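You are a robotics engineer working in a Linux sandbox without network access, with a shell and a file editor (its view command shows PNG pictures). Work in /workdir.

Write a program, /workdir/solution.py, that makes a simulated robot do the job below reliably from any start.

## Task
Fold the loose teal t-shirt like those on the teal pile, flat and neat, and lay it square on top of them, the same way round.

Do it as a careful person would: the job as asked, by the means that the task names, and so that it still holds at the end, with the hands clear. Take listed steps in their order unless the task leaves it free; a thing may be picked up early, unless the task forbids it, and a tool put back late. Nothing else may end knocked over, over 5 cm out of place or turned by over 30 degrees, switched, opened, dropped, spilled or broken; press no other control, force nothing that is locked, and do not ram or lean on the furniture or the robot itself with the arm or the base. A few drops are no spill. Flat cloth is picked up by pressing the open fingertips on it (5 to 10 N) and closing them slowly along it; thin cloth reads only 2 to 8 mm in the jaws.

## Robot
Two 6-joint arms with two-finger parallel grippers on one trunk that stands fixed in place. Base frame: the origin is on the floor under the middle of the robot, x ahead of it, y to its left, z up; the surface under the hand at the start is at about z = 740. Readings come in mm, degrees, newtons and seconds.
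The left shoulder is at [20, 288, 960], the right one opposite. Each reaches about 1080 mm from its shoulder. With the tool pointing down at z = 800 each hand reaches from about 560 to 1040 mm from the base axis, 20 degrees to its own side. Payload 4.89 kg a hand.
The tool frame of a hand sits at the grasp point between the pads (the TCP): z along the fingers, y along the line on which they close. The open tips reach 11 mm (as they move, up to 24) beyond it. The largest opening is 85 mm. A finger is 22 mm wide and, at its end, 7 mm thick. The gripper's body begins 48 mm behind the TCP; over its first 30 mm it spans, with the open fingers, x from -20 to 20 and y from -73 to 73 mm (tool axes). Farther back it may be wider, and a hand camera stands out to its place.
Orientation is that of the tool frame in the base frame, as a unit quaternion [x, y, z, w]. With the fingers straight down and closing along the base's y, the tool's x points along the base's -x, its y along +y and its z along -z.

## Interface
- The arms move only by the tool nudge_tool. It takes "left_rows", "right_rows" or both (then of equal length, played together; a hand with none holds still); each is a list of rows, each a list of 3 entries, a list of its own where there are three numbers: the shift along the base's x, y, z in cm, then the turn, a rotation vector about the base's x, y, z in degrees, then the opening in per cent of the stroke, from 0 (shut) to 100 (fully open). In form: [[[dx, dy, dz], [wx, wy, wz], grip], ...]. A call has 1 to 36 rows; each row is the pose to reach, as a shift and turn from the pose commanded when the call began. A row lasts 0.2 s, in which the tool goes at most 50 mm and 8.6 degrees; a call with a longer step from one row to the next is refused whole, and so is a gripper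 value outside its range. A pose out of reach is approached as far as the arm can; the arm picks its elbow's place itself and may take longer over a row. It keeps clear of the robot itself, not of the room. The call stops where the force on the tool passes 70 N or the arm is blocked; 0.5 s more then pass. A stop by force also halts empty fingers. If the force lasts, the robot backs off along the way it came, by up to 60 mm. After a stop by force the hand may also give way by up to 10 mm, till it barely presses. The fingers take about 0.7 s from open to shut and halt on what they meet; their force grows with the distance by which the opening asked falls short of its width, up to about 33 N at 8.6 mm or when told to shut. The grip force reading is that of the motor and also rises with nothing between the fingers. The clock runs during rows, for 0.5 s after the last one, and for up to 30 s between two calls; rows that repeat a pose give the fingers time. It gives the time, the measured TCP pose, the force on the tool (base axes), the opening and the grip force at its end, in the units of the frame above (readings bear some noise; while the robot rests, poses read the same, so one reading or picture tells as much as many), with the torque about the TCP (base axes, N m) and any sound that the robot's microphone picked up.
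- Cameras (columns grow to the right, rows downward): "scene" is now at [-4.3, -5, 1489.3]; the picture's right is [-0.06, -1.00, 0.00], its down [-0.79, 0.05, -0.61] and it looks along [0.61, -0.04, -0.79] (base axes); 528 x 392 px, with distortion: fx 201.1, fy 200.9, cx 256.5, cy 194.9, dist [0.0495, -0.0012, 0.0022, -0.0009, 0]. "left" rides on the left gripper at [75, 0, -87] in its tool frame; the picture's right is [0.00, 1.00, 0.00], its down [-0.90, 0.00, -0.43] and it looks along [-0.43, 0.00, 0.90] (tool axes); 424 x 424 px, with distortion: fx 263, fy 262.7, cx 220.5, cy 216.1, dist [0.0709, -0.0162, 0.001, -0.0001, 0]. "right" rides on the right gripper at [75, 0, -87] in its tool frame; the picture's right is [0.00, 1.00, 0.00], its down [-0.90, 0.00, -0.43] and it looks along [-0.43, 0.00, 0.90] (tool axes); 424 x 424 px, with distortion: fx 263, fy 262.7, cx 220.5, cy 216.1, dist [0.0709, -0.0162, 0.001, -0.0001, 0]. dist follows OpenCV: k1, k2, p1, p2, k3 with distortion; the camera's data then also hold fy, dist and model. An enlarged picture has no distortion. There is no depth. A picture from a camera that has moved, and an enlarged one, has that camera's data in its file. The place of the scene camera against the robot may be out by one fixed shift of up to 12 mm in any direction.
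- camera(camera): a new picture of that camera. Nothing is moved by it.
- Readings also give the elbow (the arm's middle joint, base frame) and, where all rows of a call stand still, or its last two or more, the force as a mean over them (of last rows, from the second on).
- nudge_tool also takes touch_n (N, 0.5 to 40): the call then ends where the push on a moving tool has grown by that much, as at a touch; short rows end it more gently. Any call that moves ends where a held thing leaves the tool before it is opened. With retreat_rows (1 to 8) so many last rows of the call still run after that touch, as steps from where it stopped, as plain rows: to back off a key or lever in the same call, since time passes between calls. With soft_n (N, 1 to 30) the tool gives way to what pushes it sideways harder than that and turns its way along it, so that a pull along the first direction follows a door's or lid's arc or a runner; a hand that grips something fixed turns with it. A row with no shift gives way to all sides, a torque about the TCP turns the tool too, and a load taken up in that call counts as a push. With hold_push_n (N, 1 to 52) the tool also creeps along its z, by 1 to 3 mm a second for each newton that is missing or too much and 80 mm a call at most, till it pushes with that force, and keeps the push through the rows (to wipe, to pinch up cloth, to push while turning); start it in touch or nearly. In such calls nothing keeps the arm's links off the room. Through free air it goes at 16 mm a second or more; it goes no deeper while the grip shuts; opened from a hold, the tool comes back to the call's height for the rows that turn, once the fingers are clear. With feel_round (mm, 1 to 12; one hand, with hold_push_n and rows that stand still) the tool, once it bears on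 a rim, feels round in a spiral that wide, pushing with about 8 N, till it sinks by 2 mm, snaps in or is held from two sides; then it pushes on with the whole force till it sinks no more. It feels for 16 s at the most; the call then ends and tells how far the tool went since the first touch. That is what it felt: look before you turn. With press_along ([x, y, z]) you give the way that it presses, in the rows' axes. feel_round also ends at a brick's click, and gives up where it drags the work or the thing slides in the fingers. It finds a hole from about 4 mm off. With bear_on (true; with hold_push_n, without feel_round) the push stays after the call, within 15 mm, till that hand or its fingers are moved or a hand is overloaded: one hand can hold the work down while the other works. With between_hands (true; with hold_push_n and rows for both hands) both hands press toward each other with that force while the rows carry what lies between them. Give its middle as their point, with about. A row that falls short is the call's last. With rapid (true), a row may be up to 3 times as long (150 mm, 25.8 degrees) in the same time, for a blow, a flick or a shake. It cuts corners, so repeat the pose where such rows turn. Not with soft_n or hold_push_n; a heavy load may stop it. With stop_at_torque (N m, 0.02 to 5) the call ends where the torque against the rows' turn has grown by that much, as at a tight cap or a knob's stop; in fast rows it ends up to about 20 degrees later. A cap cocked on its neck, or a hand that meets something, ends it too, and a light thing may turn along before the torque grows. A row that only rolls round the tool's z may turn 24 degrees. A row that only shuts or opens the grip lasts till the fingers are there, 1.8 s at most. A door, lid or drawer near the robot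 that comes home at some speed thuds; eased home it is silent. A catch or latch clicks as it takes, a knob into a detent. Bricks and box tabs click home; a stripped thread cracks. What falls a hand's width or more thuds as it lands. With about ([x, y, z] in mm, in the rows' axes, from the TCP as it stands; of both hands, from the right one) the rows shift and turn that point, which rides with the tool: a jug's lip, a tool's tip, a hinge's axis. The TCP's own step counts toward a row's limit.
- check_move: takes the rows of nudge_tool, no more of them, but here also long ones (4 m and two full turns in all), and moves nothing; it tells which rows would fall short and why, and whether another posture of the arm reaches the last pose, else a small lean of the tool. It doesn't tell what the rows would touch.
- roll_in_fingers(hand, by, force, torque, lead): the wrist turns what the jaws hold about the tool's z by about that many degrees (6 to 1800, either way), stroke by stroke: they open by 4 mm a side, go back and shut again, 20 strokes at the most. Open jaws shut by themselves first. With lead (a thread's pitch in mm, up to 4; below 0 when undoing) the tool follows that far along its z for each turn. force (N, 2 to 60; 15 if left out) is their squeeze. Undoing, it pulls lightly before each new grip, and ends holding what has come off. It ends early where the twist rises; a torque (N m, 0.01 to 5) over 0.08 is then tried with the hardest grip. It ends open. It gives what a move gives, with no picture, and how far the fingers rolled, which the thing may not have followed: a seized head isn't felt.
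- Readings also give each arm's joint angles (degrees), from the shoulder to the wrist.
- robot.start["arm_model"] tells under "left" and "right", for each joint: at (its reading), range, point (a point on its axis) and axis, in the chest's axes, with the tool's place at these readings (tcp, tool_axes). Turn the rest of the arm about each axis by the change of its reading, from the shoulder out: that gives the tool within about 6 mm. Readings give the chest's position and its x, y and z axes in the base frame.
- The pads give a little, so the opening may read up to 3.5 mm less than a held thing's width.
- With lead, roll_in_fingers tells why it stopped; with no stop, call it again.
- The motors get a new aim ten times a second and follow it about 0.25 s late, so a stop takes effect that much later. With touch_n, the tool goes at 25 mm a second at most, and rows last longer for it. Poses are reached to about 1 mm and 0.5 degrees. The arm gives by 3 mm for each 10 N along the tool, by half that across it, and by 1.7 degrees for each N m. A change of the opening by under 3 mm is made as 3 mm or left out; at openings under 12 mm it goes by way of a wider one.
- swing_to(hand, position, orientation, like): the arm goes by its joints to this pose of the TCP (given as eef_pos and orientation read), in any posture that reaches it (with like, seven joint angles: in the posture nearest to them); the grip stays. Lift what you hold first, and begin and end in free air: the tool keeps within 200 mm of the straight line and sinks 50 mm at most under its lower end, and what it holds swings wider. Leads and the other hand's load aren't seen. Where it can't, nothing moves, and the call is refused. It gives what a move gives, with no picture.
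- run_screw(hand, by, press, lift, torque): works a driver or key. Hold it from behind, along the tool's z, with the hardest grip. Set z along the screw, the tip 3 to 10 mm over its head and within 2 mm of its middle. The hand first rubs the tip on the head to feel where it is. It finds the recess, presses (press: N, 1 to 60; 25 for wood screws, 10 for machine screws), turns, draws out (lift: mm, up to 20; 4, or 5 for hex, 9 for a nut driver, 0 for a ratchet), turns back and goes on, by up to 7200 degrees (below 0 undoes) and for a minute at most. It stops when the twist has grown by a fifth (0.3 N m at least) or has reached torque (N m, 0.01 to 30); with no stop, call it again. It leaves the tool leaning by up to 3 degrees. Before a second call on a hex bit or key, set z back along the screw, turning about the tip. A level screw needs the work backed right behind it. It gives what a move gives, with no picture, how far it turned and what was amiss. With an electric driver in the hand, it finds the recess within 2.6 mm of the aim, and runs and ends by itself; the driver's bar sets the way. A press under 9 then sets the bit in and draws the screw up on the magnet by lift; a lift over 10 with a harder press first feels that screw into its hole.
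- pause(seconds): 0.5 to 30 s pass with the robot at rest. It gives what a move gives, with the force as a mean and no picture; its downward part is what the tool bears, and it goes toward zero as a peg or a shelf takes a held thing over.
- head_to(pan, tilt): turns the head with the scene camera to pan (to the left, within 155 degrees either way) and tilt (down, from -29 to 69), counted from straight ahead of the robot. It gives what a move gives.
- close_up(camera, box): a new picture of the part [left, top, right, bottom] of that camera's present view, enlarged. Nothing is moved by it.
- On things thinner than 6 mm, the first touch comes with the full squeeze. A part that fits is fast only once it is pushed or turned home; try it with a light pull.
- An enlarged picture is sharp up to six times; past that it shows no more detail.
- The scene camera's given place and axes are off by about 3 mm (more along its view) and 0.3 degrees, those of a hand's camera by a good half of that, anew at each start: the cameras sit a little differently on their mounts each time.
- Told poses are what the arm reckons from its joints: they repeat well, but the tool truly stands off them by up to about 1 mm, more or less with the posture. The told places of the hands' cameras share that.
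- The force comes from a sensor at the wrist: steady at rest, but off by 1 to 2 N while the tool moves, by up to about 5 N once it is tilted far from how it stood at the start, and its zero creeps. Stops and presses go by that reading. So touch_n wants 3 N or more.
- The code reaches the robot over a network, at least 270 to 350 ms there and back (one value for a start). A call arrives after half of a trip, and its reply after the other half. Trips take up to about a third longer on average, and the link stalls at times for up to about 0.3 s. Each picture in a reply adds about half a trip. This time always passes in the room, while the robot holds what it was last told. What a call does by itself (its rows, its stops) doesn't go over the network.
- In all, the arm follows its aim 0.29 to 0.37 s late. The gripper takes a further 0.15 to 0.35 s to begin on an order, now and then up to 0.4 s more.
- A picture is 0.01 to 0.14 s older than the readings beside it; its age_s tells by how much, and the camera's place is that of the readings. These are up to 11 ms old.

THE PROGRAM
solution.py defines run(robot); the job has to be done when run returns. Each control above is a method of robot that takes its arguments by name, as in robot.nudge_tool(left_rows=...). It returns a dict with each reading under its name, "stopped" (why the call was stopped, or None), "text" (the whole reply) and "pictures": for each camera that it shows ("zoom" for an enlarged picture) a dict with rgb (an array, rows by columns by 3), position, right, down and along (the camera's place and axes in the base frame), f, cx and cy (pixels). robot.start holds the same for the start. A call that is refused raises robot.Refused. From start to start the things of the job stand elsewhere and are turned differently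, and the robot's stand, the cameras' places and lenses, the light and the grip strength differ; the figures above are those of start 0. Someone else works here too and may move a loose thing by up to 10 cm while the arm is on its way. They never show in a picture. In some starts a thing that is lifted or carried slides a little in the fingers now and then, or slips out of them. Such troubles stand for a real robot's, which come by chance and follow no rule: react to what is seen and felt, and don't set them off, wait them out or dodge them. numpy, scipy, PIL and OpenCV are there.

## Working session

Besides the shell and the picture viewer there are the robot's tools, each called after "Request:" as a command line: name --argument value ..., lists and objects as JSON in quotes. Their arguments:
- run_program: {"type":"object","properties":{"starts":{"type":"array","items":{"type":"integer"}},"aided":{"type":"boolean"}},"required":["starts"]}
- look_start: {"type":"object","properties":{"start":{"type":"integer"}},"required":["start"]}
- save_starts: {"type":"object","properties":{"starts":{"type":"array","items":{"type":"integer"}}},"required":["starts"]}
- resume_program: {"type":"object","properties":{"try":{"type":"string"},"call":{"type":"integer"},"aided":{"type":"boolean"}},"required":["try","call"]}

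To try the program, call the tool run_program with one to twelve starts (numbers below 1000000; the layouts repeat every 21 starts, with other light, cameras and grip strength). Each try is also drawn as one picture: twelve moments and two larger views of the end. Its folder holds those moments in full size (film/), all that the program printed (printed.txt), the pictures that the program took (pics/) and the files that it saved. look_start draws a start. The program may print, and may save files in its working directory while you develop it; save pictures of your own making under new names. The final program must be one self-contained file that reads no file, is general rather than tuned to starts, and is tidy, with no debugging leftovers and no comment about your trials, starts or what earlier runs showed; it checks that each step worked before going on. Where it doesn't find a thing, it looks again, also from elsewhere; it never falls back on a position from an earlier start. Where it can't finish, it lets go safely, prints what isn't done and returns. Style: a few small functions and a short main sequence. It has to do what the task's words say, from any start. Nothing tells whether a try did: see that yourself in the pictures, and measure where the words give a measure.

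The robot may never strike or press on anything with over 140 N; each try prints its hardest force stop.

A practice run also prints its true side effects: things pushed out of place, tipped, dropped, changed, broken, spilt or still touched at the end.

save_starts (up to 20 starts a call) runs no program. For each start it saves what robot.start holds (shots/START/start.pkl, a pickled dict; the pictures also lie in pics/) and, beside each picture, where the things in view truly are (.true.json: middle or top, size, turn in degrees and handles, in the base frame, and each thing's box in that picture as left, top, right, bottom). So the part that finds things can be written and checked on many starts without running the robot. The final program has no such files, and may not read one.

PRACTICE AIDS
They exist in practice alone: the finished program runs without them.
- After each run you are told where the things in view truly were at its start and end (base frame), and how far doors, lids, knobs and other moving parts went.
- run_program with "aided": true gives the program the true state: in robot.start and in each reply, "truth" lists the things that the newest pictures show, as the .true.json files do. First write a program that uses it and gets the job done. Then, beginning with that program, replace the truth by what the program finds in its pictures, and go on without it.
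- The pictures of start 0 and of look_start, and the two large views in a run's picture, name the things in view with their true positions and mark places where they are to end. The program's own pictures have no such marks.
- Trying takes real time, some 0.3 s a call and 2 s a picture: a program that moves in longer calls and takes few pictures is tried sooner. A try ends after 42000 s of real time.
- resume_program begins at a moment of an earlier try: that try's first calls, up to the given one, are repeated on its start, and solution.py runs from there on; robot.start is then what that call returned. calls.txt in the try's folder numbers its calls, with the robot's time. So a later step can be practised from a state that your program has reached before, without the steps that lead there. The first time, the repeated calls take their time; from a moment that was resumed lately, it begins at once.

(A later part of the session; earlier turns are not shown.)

```bash
cd /workdir/dev; cat variants.py; cat devrun.py; wc -l core.py; cat ../solution.py
```

```text
import core
# layout: (stretch, drill)
V={0:(12,"redo"),6:(20,"redo"),18:(12,"redo"),2:(20,"redo"),7:(12,"redo"),4:(6,"redo"),19:(12,"after_diagonal"),3:(12,"one_hand"),
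   17:(12,""),9:(12,""),10:(20,""),13:(6,"")}
ORIG={n:getattr(core,n) for n in ("check_stack","hold_diagonally","lay_out","take_lowest","take_shoulder")}
def use(n):
    core.STRETCH,drill=V[n%21]
    for k,f in ORIG.items(): setattr(core,k,f)
    done=[]
    def once(name,after):
        def g(rig,*a):
            r=ORIG[name](rig,*a)
            if not done: done.append(1); after(rig)
            return r
        setattr(core,name,g)
    def fail(rig): raise core.Trouble("drill")
    def check(rig):
        try: ORIG["check_stack"](rig)
        except core.Trouble as t: core.trace("CHECK",t)
        if drill=="redo" and not done: done.append(1); fail(rig)
    core.check_stack=check
    if drill=="after_diagonal": once("hold_diagonally",fail)
    if drill=="after_lay": once("lay_out",lambda rig:(rig.move(core.let_go(rig,core.SIDE)),fail(rig)))
    if drill=="one_hand": once("take_lowest",lambda rig:(rig.move(core.let_go(rig,["right"],85)),fail(rig)))
"""dev hooks around core"""
import os, time, pickle, traceback, numpy as np, cv2
import core
np.set_printoptions(precision=1, suppress=True, linewidth=200, legacy='1.25')
class Spy:
    def __init__(s,robot):
        s._r=robot; s.cap=9999; s.start=robot.start; s.Refused=robot.Refused; s.n=0; s.truth=robot.start.get('truth'); s.clock=robot.start.get('clock',0); s.t0=time.time()
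    def __getattr__(s,name):
        f=getattr(s._r,name)
        def call(**k):
            if s.clock>s.cap: raise SystemError('time cap')
            r=f(**k); s.n+=1
            if 'truth' in r: s.truth=r['truth']
            s.clock=r.get('clock',s.clock)
            return r
        return call
def draw(plan,marks=(),outline=None):
    im=sum(cv2.remap(np.float32(s.picture['rgb']),*core.project(s.picture,plan.points),1)*(w==plan.weights.max(0))[...,None] for s,w in zip(plan.sights,plan.weights))
    im=np.uint8(np.clip(im*1.25,0,255)); im[~plan.cloth&~plan.bare]//=2
    im=cv2.resize(im,None,fx=2,fy=2); px=lambda p:np.int32(np.round((np.asarray(p)-plan.corner)[...,::-1]/core.CELL*2+.5))
    for p in px(plan.edge())[::2]: im[p[1],p[0]]=(0,255,0)
    if outline is not None: cv2.polylines(im,[px(outline)],True,(255,0,0),1)
    for m,c in zip(marks,[(255,255,0),(255,0,255),(255,255,255),(0,255,255)]*3): cv2.circle(im,tuple(px(m)),3,c,-1)
    return im[::-1,::-1,::-1]
def fmt(x):
    if isinstance(x,core.Frame): return f'Frame({np.round(x.origin)},{x.angle:.1f})'
    if isinstance(x,(float,np.floating)): return f'{x:.2f}'
    return str(x)
def hook(robot,out='.',quiet=False):
    spy=Spy(robot); log=open(f'{out}/log.txt','w'); 
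    def say(*a): print(f'[{spy.n} {spy.clock:.0f}s {time.time()-spy.t0:.0f}]',*a,file=log,flush=True)
    def trace(*what,rig=None,reply=None,plan=None,marks=(),outline=None,truth=False,shoot=(),keep=None):
        if reply is not None:
            extra=[l for l in reply['text'].split('\n') if not l.startswith(('clock','left_','right_','chest','head','left joints','right joints'))]
            say('  .',*[f"{h[0]}{np.round(rig.poses[h][:6]).astype(int).tolist()} w{rig.width(h)} F{reply[h+'_force']}" for h in core.SIDE],*(['!!']+extra if extra else [])); return
        for c in shoot: rig.picture(c)
        say(*map(fmt,what))
        if plan is not None: cv2.imwrite(f"{out}/v{spy.n:03d}_{what[0].replace(' ','_')}.png",draw(plan,marks,outline))
        if truth and spy.truth:
            for t in spy.truth:
                if 'loose' in t['name']: say('    T',{k:(np.array(v).astype(int).tolist() if isinstance(v,list) else v) for k,v in t.items() if k not in('name','box')})
        if keep: pickle.dump(keep,open(f'{out}/{what[0]}.pkl','wb'))
    core.trace=trace
    if not hasattr(core.Rig,'_pic'): core.Rig._pic=core.Rig.picture
    def picture(self,camera):
        s=core.Rig._pic(self,camera)
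        if not quiet: pickle.dump((s.picture,dict(self.poses),self.table,spy.truth),open(f'{out}/s{spy.n:03d}_{camera}.pkl','wb'))
        return s
    core.Rig.picture=picture
    spy.say=say
    return spy
def start_no():
    import re
    return int(re.findall(r'start(\d+)',os.getcwd())[-1])
def guarded(spy,f):
    try: f(spy); spy.say('END ok')
    except Exception as e:
        spy.say('END',traceback.format_exc()); print('FAILED',repr(e))
1280 core.py
import sys
sys.path.insert(0, "/workdir/dev")
import core, devrun, variants


def run(robot):
    spy = devrun.hook(robot)
    spy.cap = 275
    variants.use(devrun.start_no())
    devrun.guarded(spy, core.run)
```

```bash
cd /workdir/dev; sed -n 1,520p core.py
```

```text
"""Unfold the loose t-shirt, fold it like those on the pile and lay it on top of them.

Lengths are in mm and angles in degrees, in the robot's base frame. A hand's pose is the
vector [x, y, z, lean toward x, lean toward y, yaw, opening].
"""
from collections import namedtuple
from contextlib import suppress
from functools import partial
from itertools import product

import cv2
import numpy as np
from scipy import ndimage
from scipy.spatial import cKDTree
from scipy.spatial.transform import Rotation

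SIDE = {"left": 1, "right": -1}
OTHER = {"left": "right", "right": "left"}
DOWN = Rotation.from_quat([0, 1, 0, 0])
STROKE = 85.0
GRIP_DEPTH = 18.0
EMPTY = 0.7
TABLE_Z = 740.0
PILE_Z = TABLE_Z + 37
CELL = 2.5
ATTEMPTS, PATIENCE = 5, 430

# The shirt's pattern: (along, across), along counted from the collar toward the hem.
LENGTH, HALF_BODY = 700.0, 232.0
CUFF = np.array([190.0, 365.0])
HALF_OUTLINE = np.array([[30, 0], [26, 45], [12, 77], [26, 91], [69, 210], CUFF, [309, 283], [289, 240], [LENGTH, HALF_BODY]])
OUTLINE = np.vstack([HALF_OUTLINE, HALF_OUTLINE[:0:-1] * [1, -1]])
FOLD, CROSS_FOLD = 131.0, 396.0
SHOULDER_HOLD, HEM_HOLD, CORNER_HOLD = np.array([[54, 128], [LENGTH - 14, 150], [LENGTH - 16, HALF_BODY - 25]])
HANG = CUFF[1] + FOLD + 50

# A folded shirt: (along, across), along counted from its middle toward the collar.
HALF_FOLDED = np.array([[153, 0], [155, 45], [168, 72], [152, 90], [146, 138], [-179, 138]])
FOLDED = np.vstack([HALF_FOLDED, HALF_FOLDED[:0:-1] * [1, -1]])
PILE_SIZE = np.array([372.0, 286.0])
HOLD_SPAN, HOLD_DEPTH = 146.0, 20.0
CARRY_Z, RELEASE_Z = PILE_Z + 369, PILE_Z + 26
SIDE_SHORT, TWIST, MAX_TILT = 24, 0, 36

Table = namedtuple("Table", "near far right left")


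class Trouble(Exception):
    """A step did not work."""


class Slip(Trouble):
    """The cloth left a hand."""


def trace(*what, **data):
    pass


# ---------------------------------------------------------------- plane geometry

def unit(angle):
    return np.array([np.cos(np.radians(angle)), np.sin(np.radians(angle))])


def bearing(vector):
    return np.degrees(np.arctan2(vector[1], vector[0]))


def wrap(angle, period=360):
    return (angle + period / 2) % period - period / 2


def box(start, end, width):
    return np.array([[start, -width / 2], [end, -width / 2], [end, width / 2], [start, width / 2]])


class Frame(namedtuple("Frame", "origin angle")):
    """A place and direction on the table."""

    @property
    def axes(self):
        return np.array([unit(self.angle), unit(self.angle + 90)])

    def world(self, points):
        return np.asarray(points) @ self.axes + self.origin

    def local(self, points):
        return (np.asarray(points) - self.origin) @ self.axes.T

    def moved(self, to):
        return Frame(self.world(to), self.angle)


def distance(frame, other):
    return np.linalg.norm(frame.origin - other.origin)


# ---------------------------------------------------------------- arm model

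def pose(xy, z, lean=(0, 0), yaw=0, opening=0):
    return np.array([xy[0], xy[1], z, lean[0], lean[1], yaw, opening], float)


def rotation(poses):
    zero = np.zeros_like(poses[..., 0])
    lean = Rotation.from_rotvec(np.stack([poses[..., 4], -poses[..., 3], zero], -1), degrees=True)
    return lean * Rotation.from_rotvec(np.stack([zero, zero, poses[..., 5]], -1), degrees=True) * DOWN


def shoulder(hand):
    return np.array([60.0, 420.0 * SIDE[hand], 960.0])


def arm_shape(hand, poses):
    """For each pose: whether the joints reach it, and spheres (middles, radii) that cover the arm."""
    side, base, up = SIDE[hand], shoulder(hand), np.array([0, 0, 1.0])
    tcp, gap = poses[:, :3], poses[:, 6:] / 2
    tx, ty, tz = np.moveaxis(rotation(poses).as_matrix(), -1, 0)
    wrist = tcp - 242 * tz
    out = wrist - base
    radius = np.hypot(out[:, 0], out[:, 1])
    heading = np.arctan2(out[:, 1], out[:, 0]) + side * np.arcsin(131 / np.maximum(radius, 131))
    ahead = np.stack([np.cos(heading), np.sin(heading), 0 * heading], -1)
    inward = side * np.cross(ahead, up)
    link = side * np.cross(inward, tz)
    bend = np.linalg.norm(link, axis=1)
    link /= np.maximum(bend, 1e-6)[:, None]
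    forward, rise = ((out - 100 * link) * ahead).sum(1), (out - 100 * link)[:, 2]
    span = np.hypot(forward, rise)
    pitch = np.arctan2(forward, rise) - np.arccos(np.clip((span ** 2 + 425 ** 2 - 392 ** 2) / (850 * span), -1, 1))
    elbow = base + 425 * (np.sin(pitch)[:, None] * ahead + np.cos(pitch)[:, None] * up)
    roll = np.degrees(np.arctan2(-(ty * link).sum(1), -(tx * link).sum(1)))
    unwound = abs(roll - poses[:, 5] + np.degrees(heading)) < 120
    reached = (radius > 190) & (span > 170) & (span < 800) & (bend > 0.35) & (abs(roll) < 168) & unwound
    knuckle = wrist - 100 * link
    parts = [(base - 100 * up + 0 * tcp, base + 10 * up, 70, 3), (base + 60 * inward, base + 165 * inward, 74, 3),
             (base + 138 * inward, elbow + 138 * inward, 58, 11), (elbow, elbow + 165 * inward, 74, 4),
             (elbow, knuckle - 127 * inward, 48, 11), (knuckle - 145 * inward, knuckle, 50, 5),
             (knuckle - 25 * link, wrist, 50, 4), (wrist - 28 * tz, tcp - 90 * tz, 47, 6),
             (tcp - 97 * tz + 45 * tx, tcp - 100 * tz + 81 * tx, 24, 2)]
    for finger in (ty, -ty):
        parts += [(tcp - 70 * tz + (40 + 0.35 * gap) * finger, tcp - 38 * tz + (16 + gap) * finger, 21, 3),
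                  (tcp - 20 * tz + (6 + gap) * finger, tcp + (8 - gap / 4) * tz + (4 + gap) * finger, 14, 3)]
    middles = [a + (b - a) * t for a, b, _, count in parts for t in np.linspace(0, 1, count)]
    return reached, np.stack(middles, 1), np.array([r for _, _, r, count in parts for _ in range(count)], float)


def least_gap(middles, radii, others, other_radii):
    square = (middles ** 2).sum(-1)[:, :, None] + (others ** 2).sum(-1)[:, None] - 2 * middles @ others.transpose(0, 2, 1)
    return (np.sqrt(np.maximum(square, 0)) - radii[:, None] - other_radii).min((1, 2))


def allowed(hand, poses, table):
    """Which poses the arm reaches while clear of the table and of what stands around it."""
    reached, middles, radii = arm_shape(hand, poses)
    x, y, z = np.moveaxis(middles, -1, 0)
    over_table = (x + radii > table.near) & (radii > 22) & (radii < 60)
    hits = over_table & (z - radii < TABLE_Z + 18)
    hits |= over_table & (y + radii > table.left + 110) & (z - radii < np.where(x > table.near + 380, 1060, 810))
    hits |= (y - radii < table.right + 12) | (x + radii > table.far - 15)
    hits |= (np.hypot(x + 30, y) < radii + 110) | ((x - radii < 205) & (z - radii < 790))
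    return reached & ~hits.any(1) & (least_gap(middles[:, :12], radii[:12], middles[:, 32:], radii[32:]) > 35)


def arm_gap(hand, poses, other_pose):
    """For each pose, the free distance to the other arm."""
    return least_gap(*arm_shape(hand, poses)[1:], *arm_shape(OTHER[hand], other_pose[None])[1:])


LEANS = np.array([tilt * unit(way) for tilt in range(6, 98, 6) for way in range(0, 360, 20)])


def leaned(hand, wanted, table, other_pose=None, beyond=0):
    """The pose with the least extra lean that brings the TCP, or a point beyond it, to the place; or None."""
    for extra in (np.zeros((1, 2)), LEANS[:72], LEANS[72:]):
        poses = np.tile(wanted, (len(extra), 1))
        poses[:, 3:5] += extra
        poses[:, :3] -= rotation(poses).apply([0, 0, beyond])
        poses = poses[allowed(hand, poses, table)]
        if len(poses) and other_pose is not None:
            poses = poses[arm_gap(hand, poses, other_pose) > 25]
        if len(poses):
            return poses[0]
    return None


def grip_point(hand_pose):
    return hand_pose[:3] + rotation(hand_pose).apply([0, 0, GRIP_DEPTH])


def steps_between(start, goal, speed):
    """Rows of poses that lead both hands in a straight line from their start to their goal."""
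    count = int(np.ceil(max(max(np.linalg.norm((goal[h] - start[h])[:3]) / (0.2 * speed), np.linalg.norm((goal[h] - start[h])[3:6]) / 8,
                                np.degrees((rotation(goal[h]) * rotation(start[h]).inv()).magnitude()) / 7.5, 1) for h in SIDE)))
    return [{h: start[h] + (goal[h] - start[h]) * i / count for h in SIDE} for i in range(1, count + 1)]


def tip_reach(opening):
    """How far the fingertips stand beyond the TCP."""
    return 24 - 57 * (1 - np.sqrt(1 - (max(opening / 2 - 5, 0) / 57) ** 2))


# ---------------------------------------------------------------- robot

class Rig:
    """The robot, moved by absolute poses, with what it knows of the table and of where the pile is and belongs."""

    def __init__(self, robot):
        self.robot = robot
        self.readings = dict(robot.start)
        self.holding = set()
        self.poses = {hand: pose((0, 0), 0, opening=self.width(hand)) for hand in SIDE}
        self.note(robot.start)
        self.table = find_table(Sight(robot.start["pictures"]["scene"], self.poses))
        self.pile = self.home = None
        self.carried = False

    def width(self, hand):
        return self.readings[hand + "_gripper_width"]

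    def note(self, reply):
        self.readings.update(reply)
        for hand, old in self.poses.items():
            turn = Rotation.from_quat(self.readings[hand + "_orientation"])
            along = turn.apply([0, 0, 1])
            lean = np.degrees(np.arccos(np.clip(-along[2], -1, 1))) * unit(bearing(along))
            place = self.readings[hand + "_eef_pos"]
            new = pose(place, place[2], lean, old[5], old[6])
            new[5] -= (rotation(new).inv() * turn).as_rotvec(degrees=True)[2]
            self.poses[hand] = new

    def shifted(self, hand, by=(0, 0, 0), opening=None):
        new = self.poses[hand].copy()
        new[:3] += by
        new[6] = new[6] if opening is None else opening
        return new

    def plan(self, legs, speed):
        """Rows of poses along straight legs, leaning the tools where the arms need it."""
        rows, now = [], dict(self.poses)
        for leg in legs:
            start, goal = dict(now), {**now, **leg}
            for hand in leg:
                goal[hand] = self.fitted(hand, goal[hand])
            pieces = int(max(np.linalg.norm((goal[h] - start[h])[:3]) for h in leg) // 130) + 1
            for piece in range(1, pieces + 1):
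                stop = {h: start[h] + (goal[h] - start[h]) * piece / pieces for h in SIDE}
                for hand in leg:
                    stop[hand] = self.fitted(hand, stop[hand], stop[OTHER[hand]])
                rows += steps_between(now, stop, speed)
                now = stop
        return rows

    def fitted(self, hand, wanted, other_pose=None, beyond=0):
        found = leaned(hand, wanted, self.table, other_pose, beyond)
        if found is None and other_pose is not None:
            found = leaned(hand, wanted, self.table, None, beyond)
        if found is None:
            raise Trouble(f"the {hand} hand cannot reach {wanted[:3].round()}")
        return found

    def send(self, rows, hands, **options):
        """Send up to 36 rows of absolute poses to the arms; gives why they were stopped, if they were."""
        for hand in hands:
            now, path = self.poses[hand], np.array([row[hand] for row in rows])
            turns = (rotation(path) * rotation(now).inv()).as_rotvec(degrees=True)
            options[hand + "_rows"] = [[((p[:3] - now[:3]) / 10).tolist(), turn.tolist(), float(np.clip(100 * p[6] / STROKE, 0, 100))]
                                       for p, turn in zip(path, turns)]
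        reply = self.robot.nudge_tool(**options)
        self.poses.update({hand: rows[-1][hand] for hand in hands})
        self.note(reply)
        trace("play", rig=self, reply=reply)
        stopped = reply["stopped"] or ""
        slipped = "left the tool" in stopped
        lost = {hand for hand in self.holding if self.width(hand) < (1.4 if slipped and hand + " hand" in stopped else EMPTY)}
        self.holding -= lost
        if lost:
            raise Slip(f"the cloth slipped from the {' and '.join(sorted(lost))} hand")
        return "" if slipped else stopped

    def play(self, rows, hands):
        """Go through any number of rows, passing over a few that fall short on the way."""
        skips = 0
        while rows:
            batch, rows = rows[:36], rows[36:]
            stopped = self.send(batch, hands)
            errors = [max(np.linalg.norm((self.poses[h] - row[h])[:6]) for h in hands) for row in batch]
            if errors[-1] > 15:
                rows, skips = batch[np.argmin(errors) + 1:] + rows, skips + 1
                if stopped or not rows or skips > 6:
                    raise Trouble(f"a move was cut short ({stopped or 'out of reach'})")
                rows = steps_between(self.poses, rows[0], 235) + rows[1:]

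    def move(self, *legs, speed=235, rest=0):
        """Go through legs, each a dict of goal poses by hand, and then rest for some rows."""
        rows = self.plan(legs, speed)
        self.play(rows + rows[-1:] * rest, [h for h in SIDE if any(h in leg for leg in legs)])

    def feel(self, leg, force):
        """Go slowly along a short leg till the push or pull has grown by a force."""
        self.send(self.plan([leg], 25)[:36], list(leg), touch_n=force)

    def shut(self, hands, press=None, least=1.0):
        """Close the fingers on cloth, pressing them on the table meanwhile if asked."""
        shares = (1, 0) if press else (0,)
        rows = [{h: self.shifted(h, opening=self.poses[h][6] * share) for h in hands} for share in shares]
        self.send(rows, hands, **({"hold_push_n": press, "press_along": [0, 0, -1]} if press else {}))
        self.holding |= {hand for hand in hands if self.width(hand) >= least}
        return self.holding >= set(hands)

    def picture(self, camera):
        picture = self.robot.camera(camera=camera)["pictures"][camera]
        return Sight(picture, self.poses)


# ---------------------------------------------------------------- seeing

def project(picture, points):
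    """Pixel columns and rows of points; far outside the picture for those behind the camera."""
    axes = np.array([picture["right"], picture["down"], picture["along"]], np.float32)
    x, y, depth = np.moveaxis((np.float32(points) - np.float32(picture["position"])) @ axes.T, -1, 0)
    x, y = x / np.maximum(depth, 1), y / np.maximum(depth, 1)
    k1, k2, p1, p2, _ = (float(k) for k in picture.get("dist", np.zeros(5)))
    r2 = np.minimum(x * x + y * y, 4)
    scale = 1 + k1 * r2 + k2 * r2 * r2
    column = picture["f"] * (x * scale + 2 * p1 * x * y + p2 * (r2 + 2 * x * x)) + picture["cx"]
    row = picture.get("fy", picture["f"]) * (y * scale + p1 * (r2 + 2 * y * y) + 2 * p2 * x * y) + picture["cy"]
    return np.float32(np.where(depth > 1, column, -99)), np.float32(row)


def robot_mask(picture, poses):
    """The pixels that the arms may cover."""
    height, width = picture["rgb"].shape[:2]
    columns, rows = np.meshgrid(np.arange(1.5, width, 4), np.arange(1.5, height, 4))
    x, y = (columns - picture["cx"]) / picture["f"], (rows - picture["cy"]) / picture["f"]
    k1, k2 = picture.get("dist", np.zeros(5))[:2]
    scale = 1
    for _ in range(3):
        r2 = (x * x + y * y) / scale ** 2
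        scale = 1 + k1 * r2 + k2 * r2 * r2
    rays = np.stack([x, y, scale], -1) @ np.array([picture["right"], picture["down"], picture["along"]])
    rays = np.float32(rays / np.linalg.norm(rays, axis=-1, keepdims=True))
    covered = np.zeros(x.shape, bool)
    for hand in SIDE:
        _, middles, radii = arm_shape(hand, poses[hand][None])
        offsets = middles[0] - picture["position"]
        square = (offsets ** 2).sum(1) - radii ** 2
        outside = square > 500
        covered |= (rays @ np.float32(offsets[outside].T) > np.sqrt(square[outside])).any(-1)
    return cv2.resize(np.uint8(covered) * 255, (width, height)) > 40


class Sight:
    """A picture sorted into teal cloth (1), other things (-1) and what the arms hide (0)."""

    def __init__(self, picture, poses):
        self.picture = picture
        red, green, blue = cv2.split(np.log(cv2.GaussianBlur(np.float32(picture["rgb"]), (0, 0), 0.8) + 3))
        free = ~robot_mask(picture, poses)
        teal = (green - red - 0.8 * abs(blue - green - 0.03) > 0.2) & free
        teal = cv2.morphologyEx(np.uint8(teal), cv2.MORPH_OPEN, np.ones((3, 3), np.uint8))
        cloth = ndimage.binary_fill_holes(cv2.morphologyEx(teal, cv2.MORPH_CLOSE, np.ones((5, 5), np.uint8)))
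        self.cloth = np.float32(np.where(cloth, 1, -1) * free)
        self.warmth = np.float32(np.where(free, red - blue, np.nan))
        self.orange = np.float32(cloth & free) * np.minimum(red - green, (red - blue) / 1.8)
        self.cream = np.float32(cloth & free & (abs(red - green) < 0.2) & (green > np.median(green[teal > 0]) + 0.45)
                                if teal.any() else teal)

    def at(self, layer, points):
        """The layer's values at a grid of points."""
        return cv2.remap(getattr(self, layer), *project(self.picture, points), cv2.INTER_LINEAR)


def largest(mask):
    """The largest connected piece of a mask."""
    labels = ndimage.label(mask, np.ones((3,) * mask.ndim))[0]
    return labels == np.bincount(labels.ravel(), minlength=2)[1:].argmax() + 1


def area(mask):
    """The area of a mask on a plan, in cm2."""
    return mask.sum() * CELL ** 2 / 100


def grid(xs, ys, z):
    return np.stack(np.broadcast_arrays(np.float32(xs)[:, None], np.float32(ys)[None], np.float32(z)), -1)


def find_table(sight):
    """The rectangle along whose sides the wood's warm colour changes most."""
    xs, ys = np.arange(100, 1400, 5), np.arange(-1300, 900, 5)
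    points = grid(xs, ys, TABLE_Z)
    warmth = np.where(sight.at("cloth", points) < -0.99, sight.at("warmth", points), np.nan)
    along_x = np.nan_to_num(np.clip(np.roll(warmth, 2, 0) - np.roll(warmth, -2, 0), -0.5, 0.5))
    along_y = np.nan_to_num(np.clip(np.roll(warmth, 2, 1) - np.roll(warmth, -2, 1), -0.5, 0.5))
    far, near, sides = along_x.cumsum(1), abs(ndimage.uniform_filter1d(along_x, 9, 1)).cumsum(1), along_y.cumsum(0)
    best = (0, None)
    for depth in range(140, 149, 2):
        ends = near[:-depth] + far[depth:]
        side = sides[depth:] - sides[:-depth]
        for width in range(238, 250, 2):
            score = ends[:, width:] - ends[:, :-width] + side[:, width:] - side[:, :-width] - 0.6 * width
            i, j = np.unravel_index(score.argmax(), score.shape)
            if best[1] is None or score[i, j] > best[0]:
                best = (score[i, j], Table(xs[i], xs[i + depth], ys[j], ys[j + width]))
    trace("table", best)
    return best[1]


class Plan:
    """What some pictures show on a level plane over the table."""

    def __init__(self, sights, table, z, agree=False):
        self.corner = np.array([table.near - 100.0, table.right - 20.0])
        self.points = grid(np.arange(self.corner[0], table.far + 60, CELL),
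                           np.arange(self.corner[1], table.left + 130, CELL), z)
        self.sights = sights
        votes = np.array([sight.at("cloth", self.points) for sight in sights])
        nearness = np.array([((self.points - np.float32(s.picture["position"])) ** 2).sum(-1) / 1e5 for s in sights]) ** -4
        self.weights = abs(votes) * nearness + 1e-12
        self.weights /= self.weights.sum(0)
        vote = (votes * self.weights).sum(0)
        self.bare = (votes < -0.3).any(0) if agree else vote < -0.05
        self.cloth = (vote > 0.05) & ~self.bare

    def spots(self, layer, least=0.5):
        """Where a colour of the print shows."""
        return sum(s.at(layer, self.points) * w for s, w in zip(self.sights, self.weights)) > least

    def places(self, mask):
        return np.argwhere(mask) * CELL + self.corner

    def inside(self, polygon, margin=0):
        cells = np.int32(np.round((np.asarray(polygon) - self.corner)[:, ::-1] / CELL))
        mask = cv2.fillPoly(np.zeros(self.cloth.shape, np.uint8), [cells], 1)
        if margin:
            cv2.polylines(mask, [cells], True, int(margin > 0), int(2 * abs(margin) / CELL))
        return mask > 0

    def leave_out(self, polygon, margin):
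        """Forget the cloth within a polygon, and all but the largest piece outside it."""
        self.cloth = largest(self.cloth & ~self.inside(polygon, margin))
        return self

    def rim(self):
        """Where the cloth is seen to end."""
        return self.cloth & ~ndimage.binary_erosion(self.cloth) & ndimage.binary_dilation(self.bare, iterations=2)

    def edge(self):
        return self.places(self.rim())

    def fit(self, outline, frame, scales=(60, 40, 25, 15, 10, 8), edge=None):
        """Move a frame till the outline, given in that frame, lies on the cloth's edge."""
        samples, normals = [], []
        for a, b in zip(outline, np.roll(outline, -1, 0)):
            count = int(np.linalg.norm(b - a) // 3) + 1
            samples += list(np.linspace(a, b, count, endpoint=False))
            normals += [unit(bearing(b - a) + 90)] * count
        samples, normals, edge = np.array(samples), np.array(normals), self.edge() if edge is None else edge
        tree, middle = cKDTree(samples), samples.mean(0)
        for scale in np.repeat(scales, 3):
            seen = frame.local(edge)
            off, nearest = tree.query(seen)
            normal, arm = normals[nearest], seen - middle
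            slopes = np.c_[normal, (arm[:, 0] * normal[:, 1] - arm[:, 1] * normal[:, 0]) / 200]
            weighted = slopes.T / (1 + (off / scale) ** 2) ** 2
            step = np.linalg.solve(weighted @ slopes + np.eye(3), weighted @ ((seen - samples[nearest]) * normal).sum(1))
            frame = Frame(frame.world(middle + step[:2]), frame.angle + np.degrees(step[2] / 200))
            frame = Frame(frame.world(-middle), frame.angle)
        return frame

    def misfit(self, polygon, margin):
        """The area of cloth well outside a polygon and of bare ground well inside it."""
        return area(self.cloth & ~self.inside(polygon, margin) | self.bare & self.inside(polygon, -margin))


def find_prints(plan):
    """For each print that shows whole, the frame of a folded shirt that bears it."""
    labels = ndimage.label(ndimage.binary_closing(plan.spots("orange", 0.27), iterations=3))[0]
    cream, found = plan.places(plan.spots("cream")), []
    for label in np.flatnonzero(np.bincount(labels.ravel())[1:] * CELL ** 2 > 3500) + 1:
        field = plan.places(ndimage.binary_fill_holes(labels == label))
        middle = field.mean(0)
        up = np.linalg.eigh(np.cov(field.T))[1][:, 0]
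        around = cream[np.linalg.norm(cream - middle, axis=1) < 140] - middle
        up = up if (around @ up).sum() < 0 else -up
        found.append(Frame(middle + 18 * up, bearing(up)))
    return found


def print_near(plan, expected, radius):
    """The frame of a folded shirt whose print shows within a radius of where it is expected, or None."""
    return next((frame for frame in find_prints(plan) if distance(frame, expected) < radius), None)


def find_pile(plan, expected):
    """The pile's frame (at its middle, pointing to the collar), near the expected one if there is one; or None."""
    best = (0.5, None)
    for guess in find_prints(plan):
        if not expected or distance(guess, expected) < 160:
            frame = plan.fit(FOLDED, guess, (20, 12, 8, 5))
            band = plan.inside(frame.world(FOLDED), 14) & ~plan.inside(frame.world(FOLDED), -14)
            share = (band & plan.rim()).sum() * CELL / (2 * PILE_SIZE.sum())
            trace("pile", guess, frame, share)
            if share > best[0]:
                best = (share, frame)
    return best[1]


def corner_near(plan, point, inset):
    """Where to pinch the cloth's corner at a point, and the bearing from the corner into the cloth."""
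    cloth = plan.places(plan.cloth)
    inward = bearing(cloth[np.linalg.norm(cloth - point, axis=1) < 50].mean(0) - point)
    return point + inset * unit(inward), inward


def find_tip(plan, pile, expected=None):
    """The point of a heap that sticks out most on the side facing the robot, with room for the fingers beside the pile."""
    depth = ndimage.distance_transform_edt(~plan.bare) * plan.cloth * CELL
```

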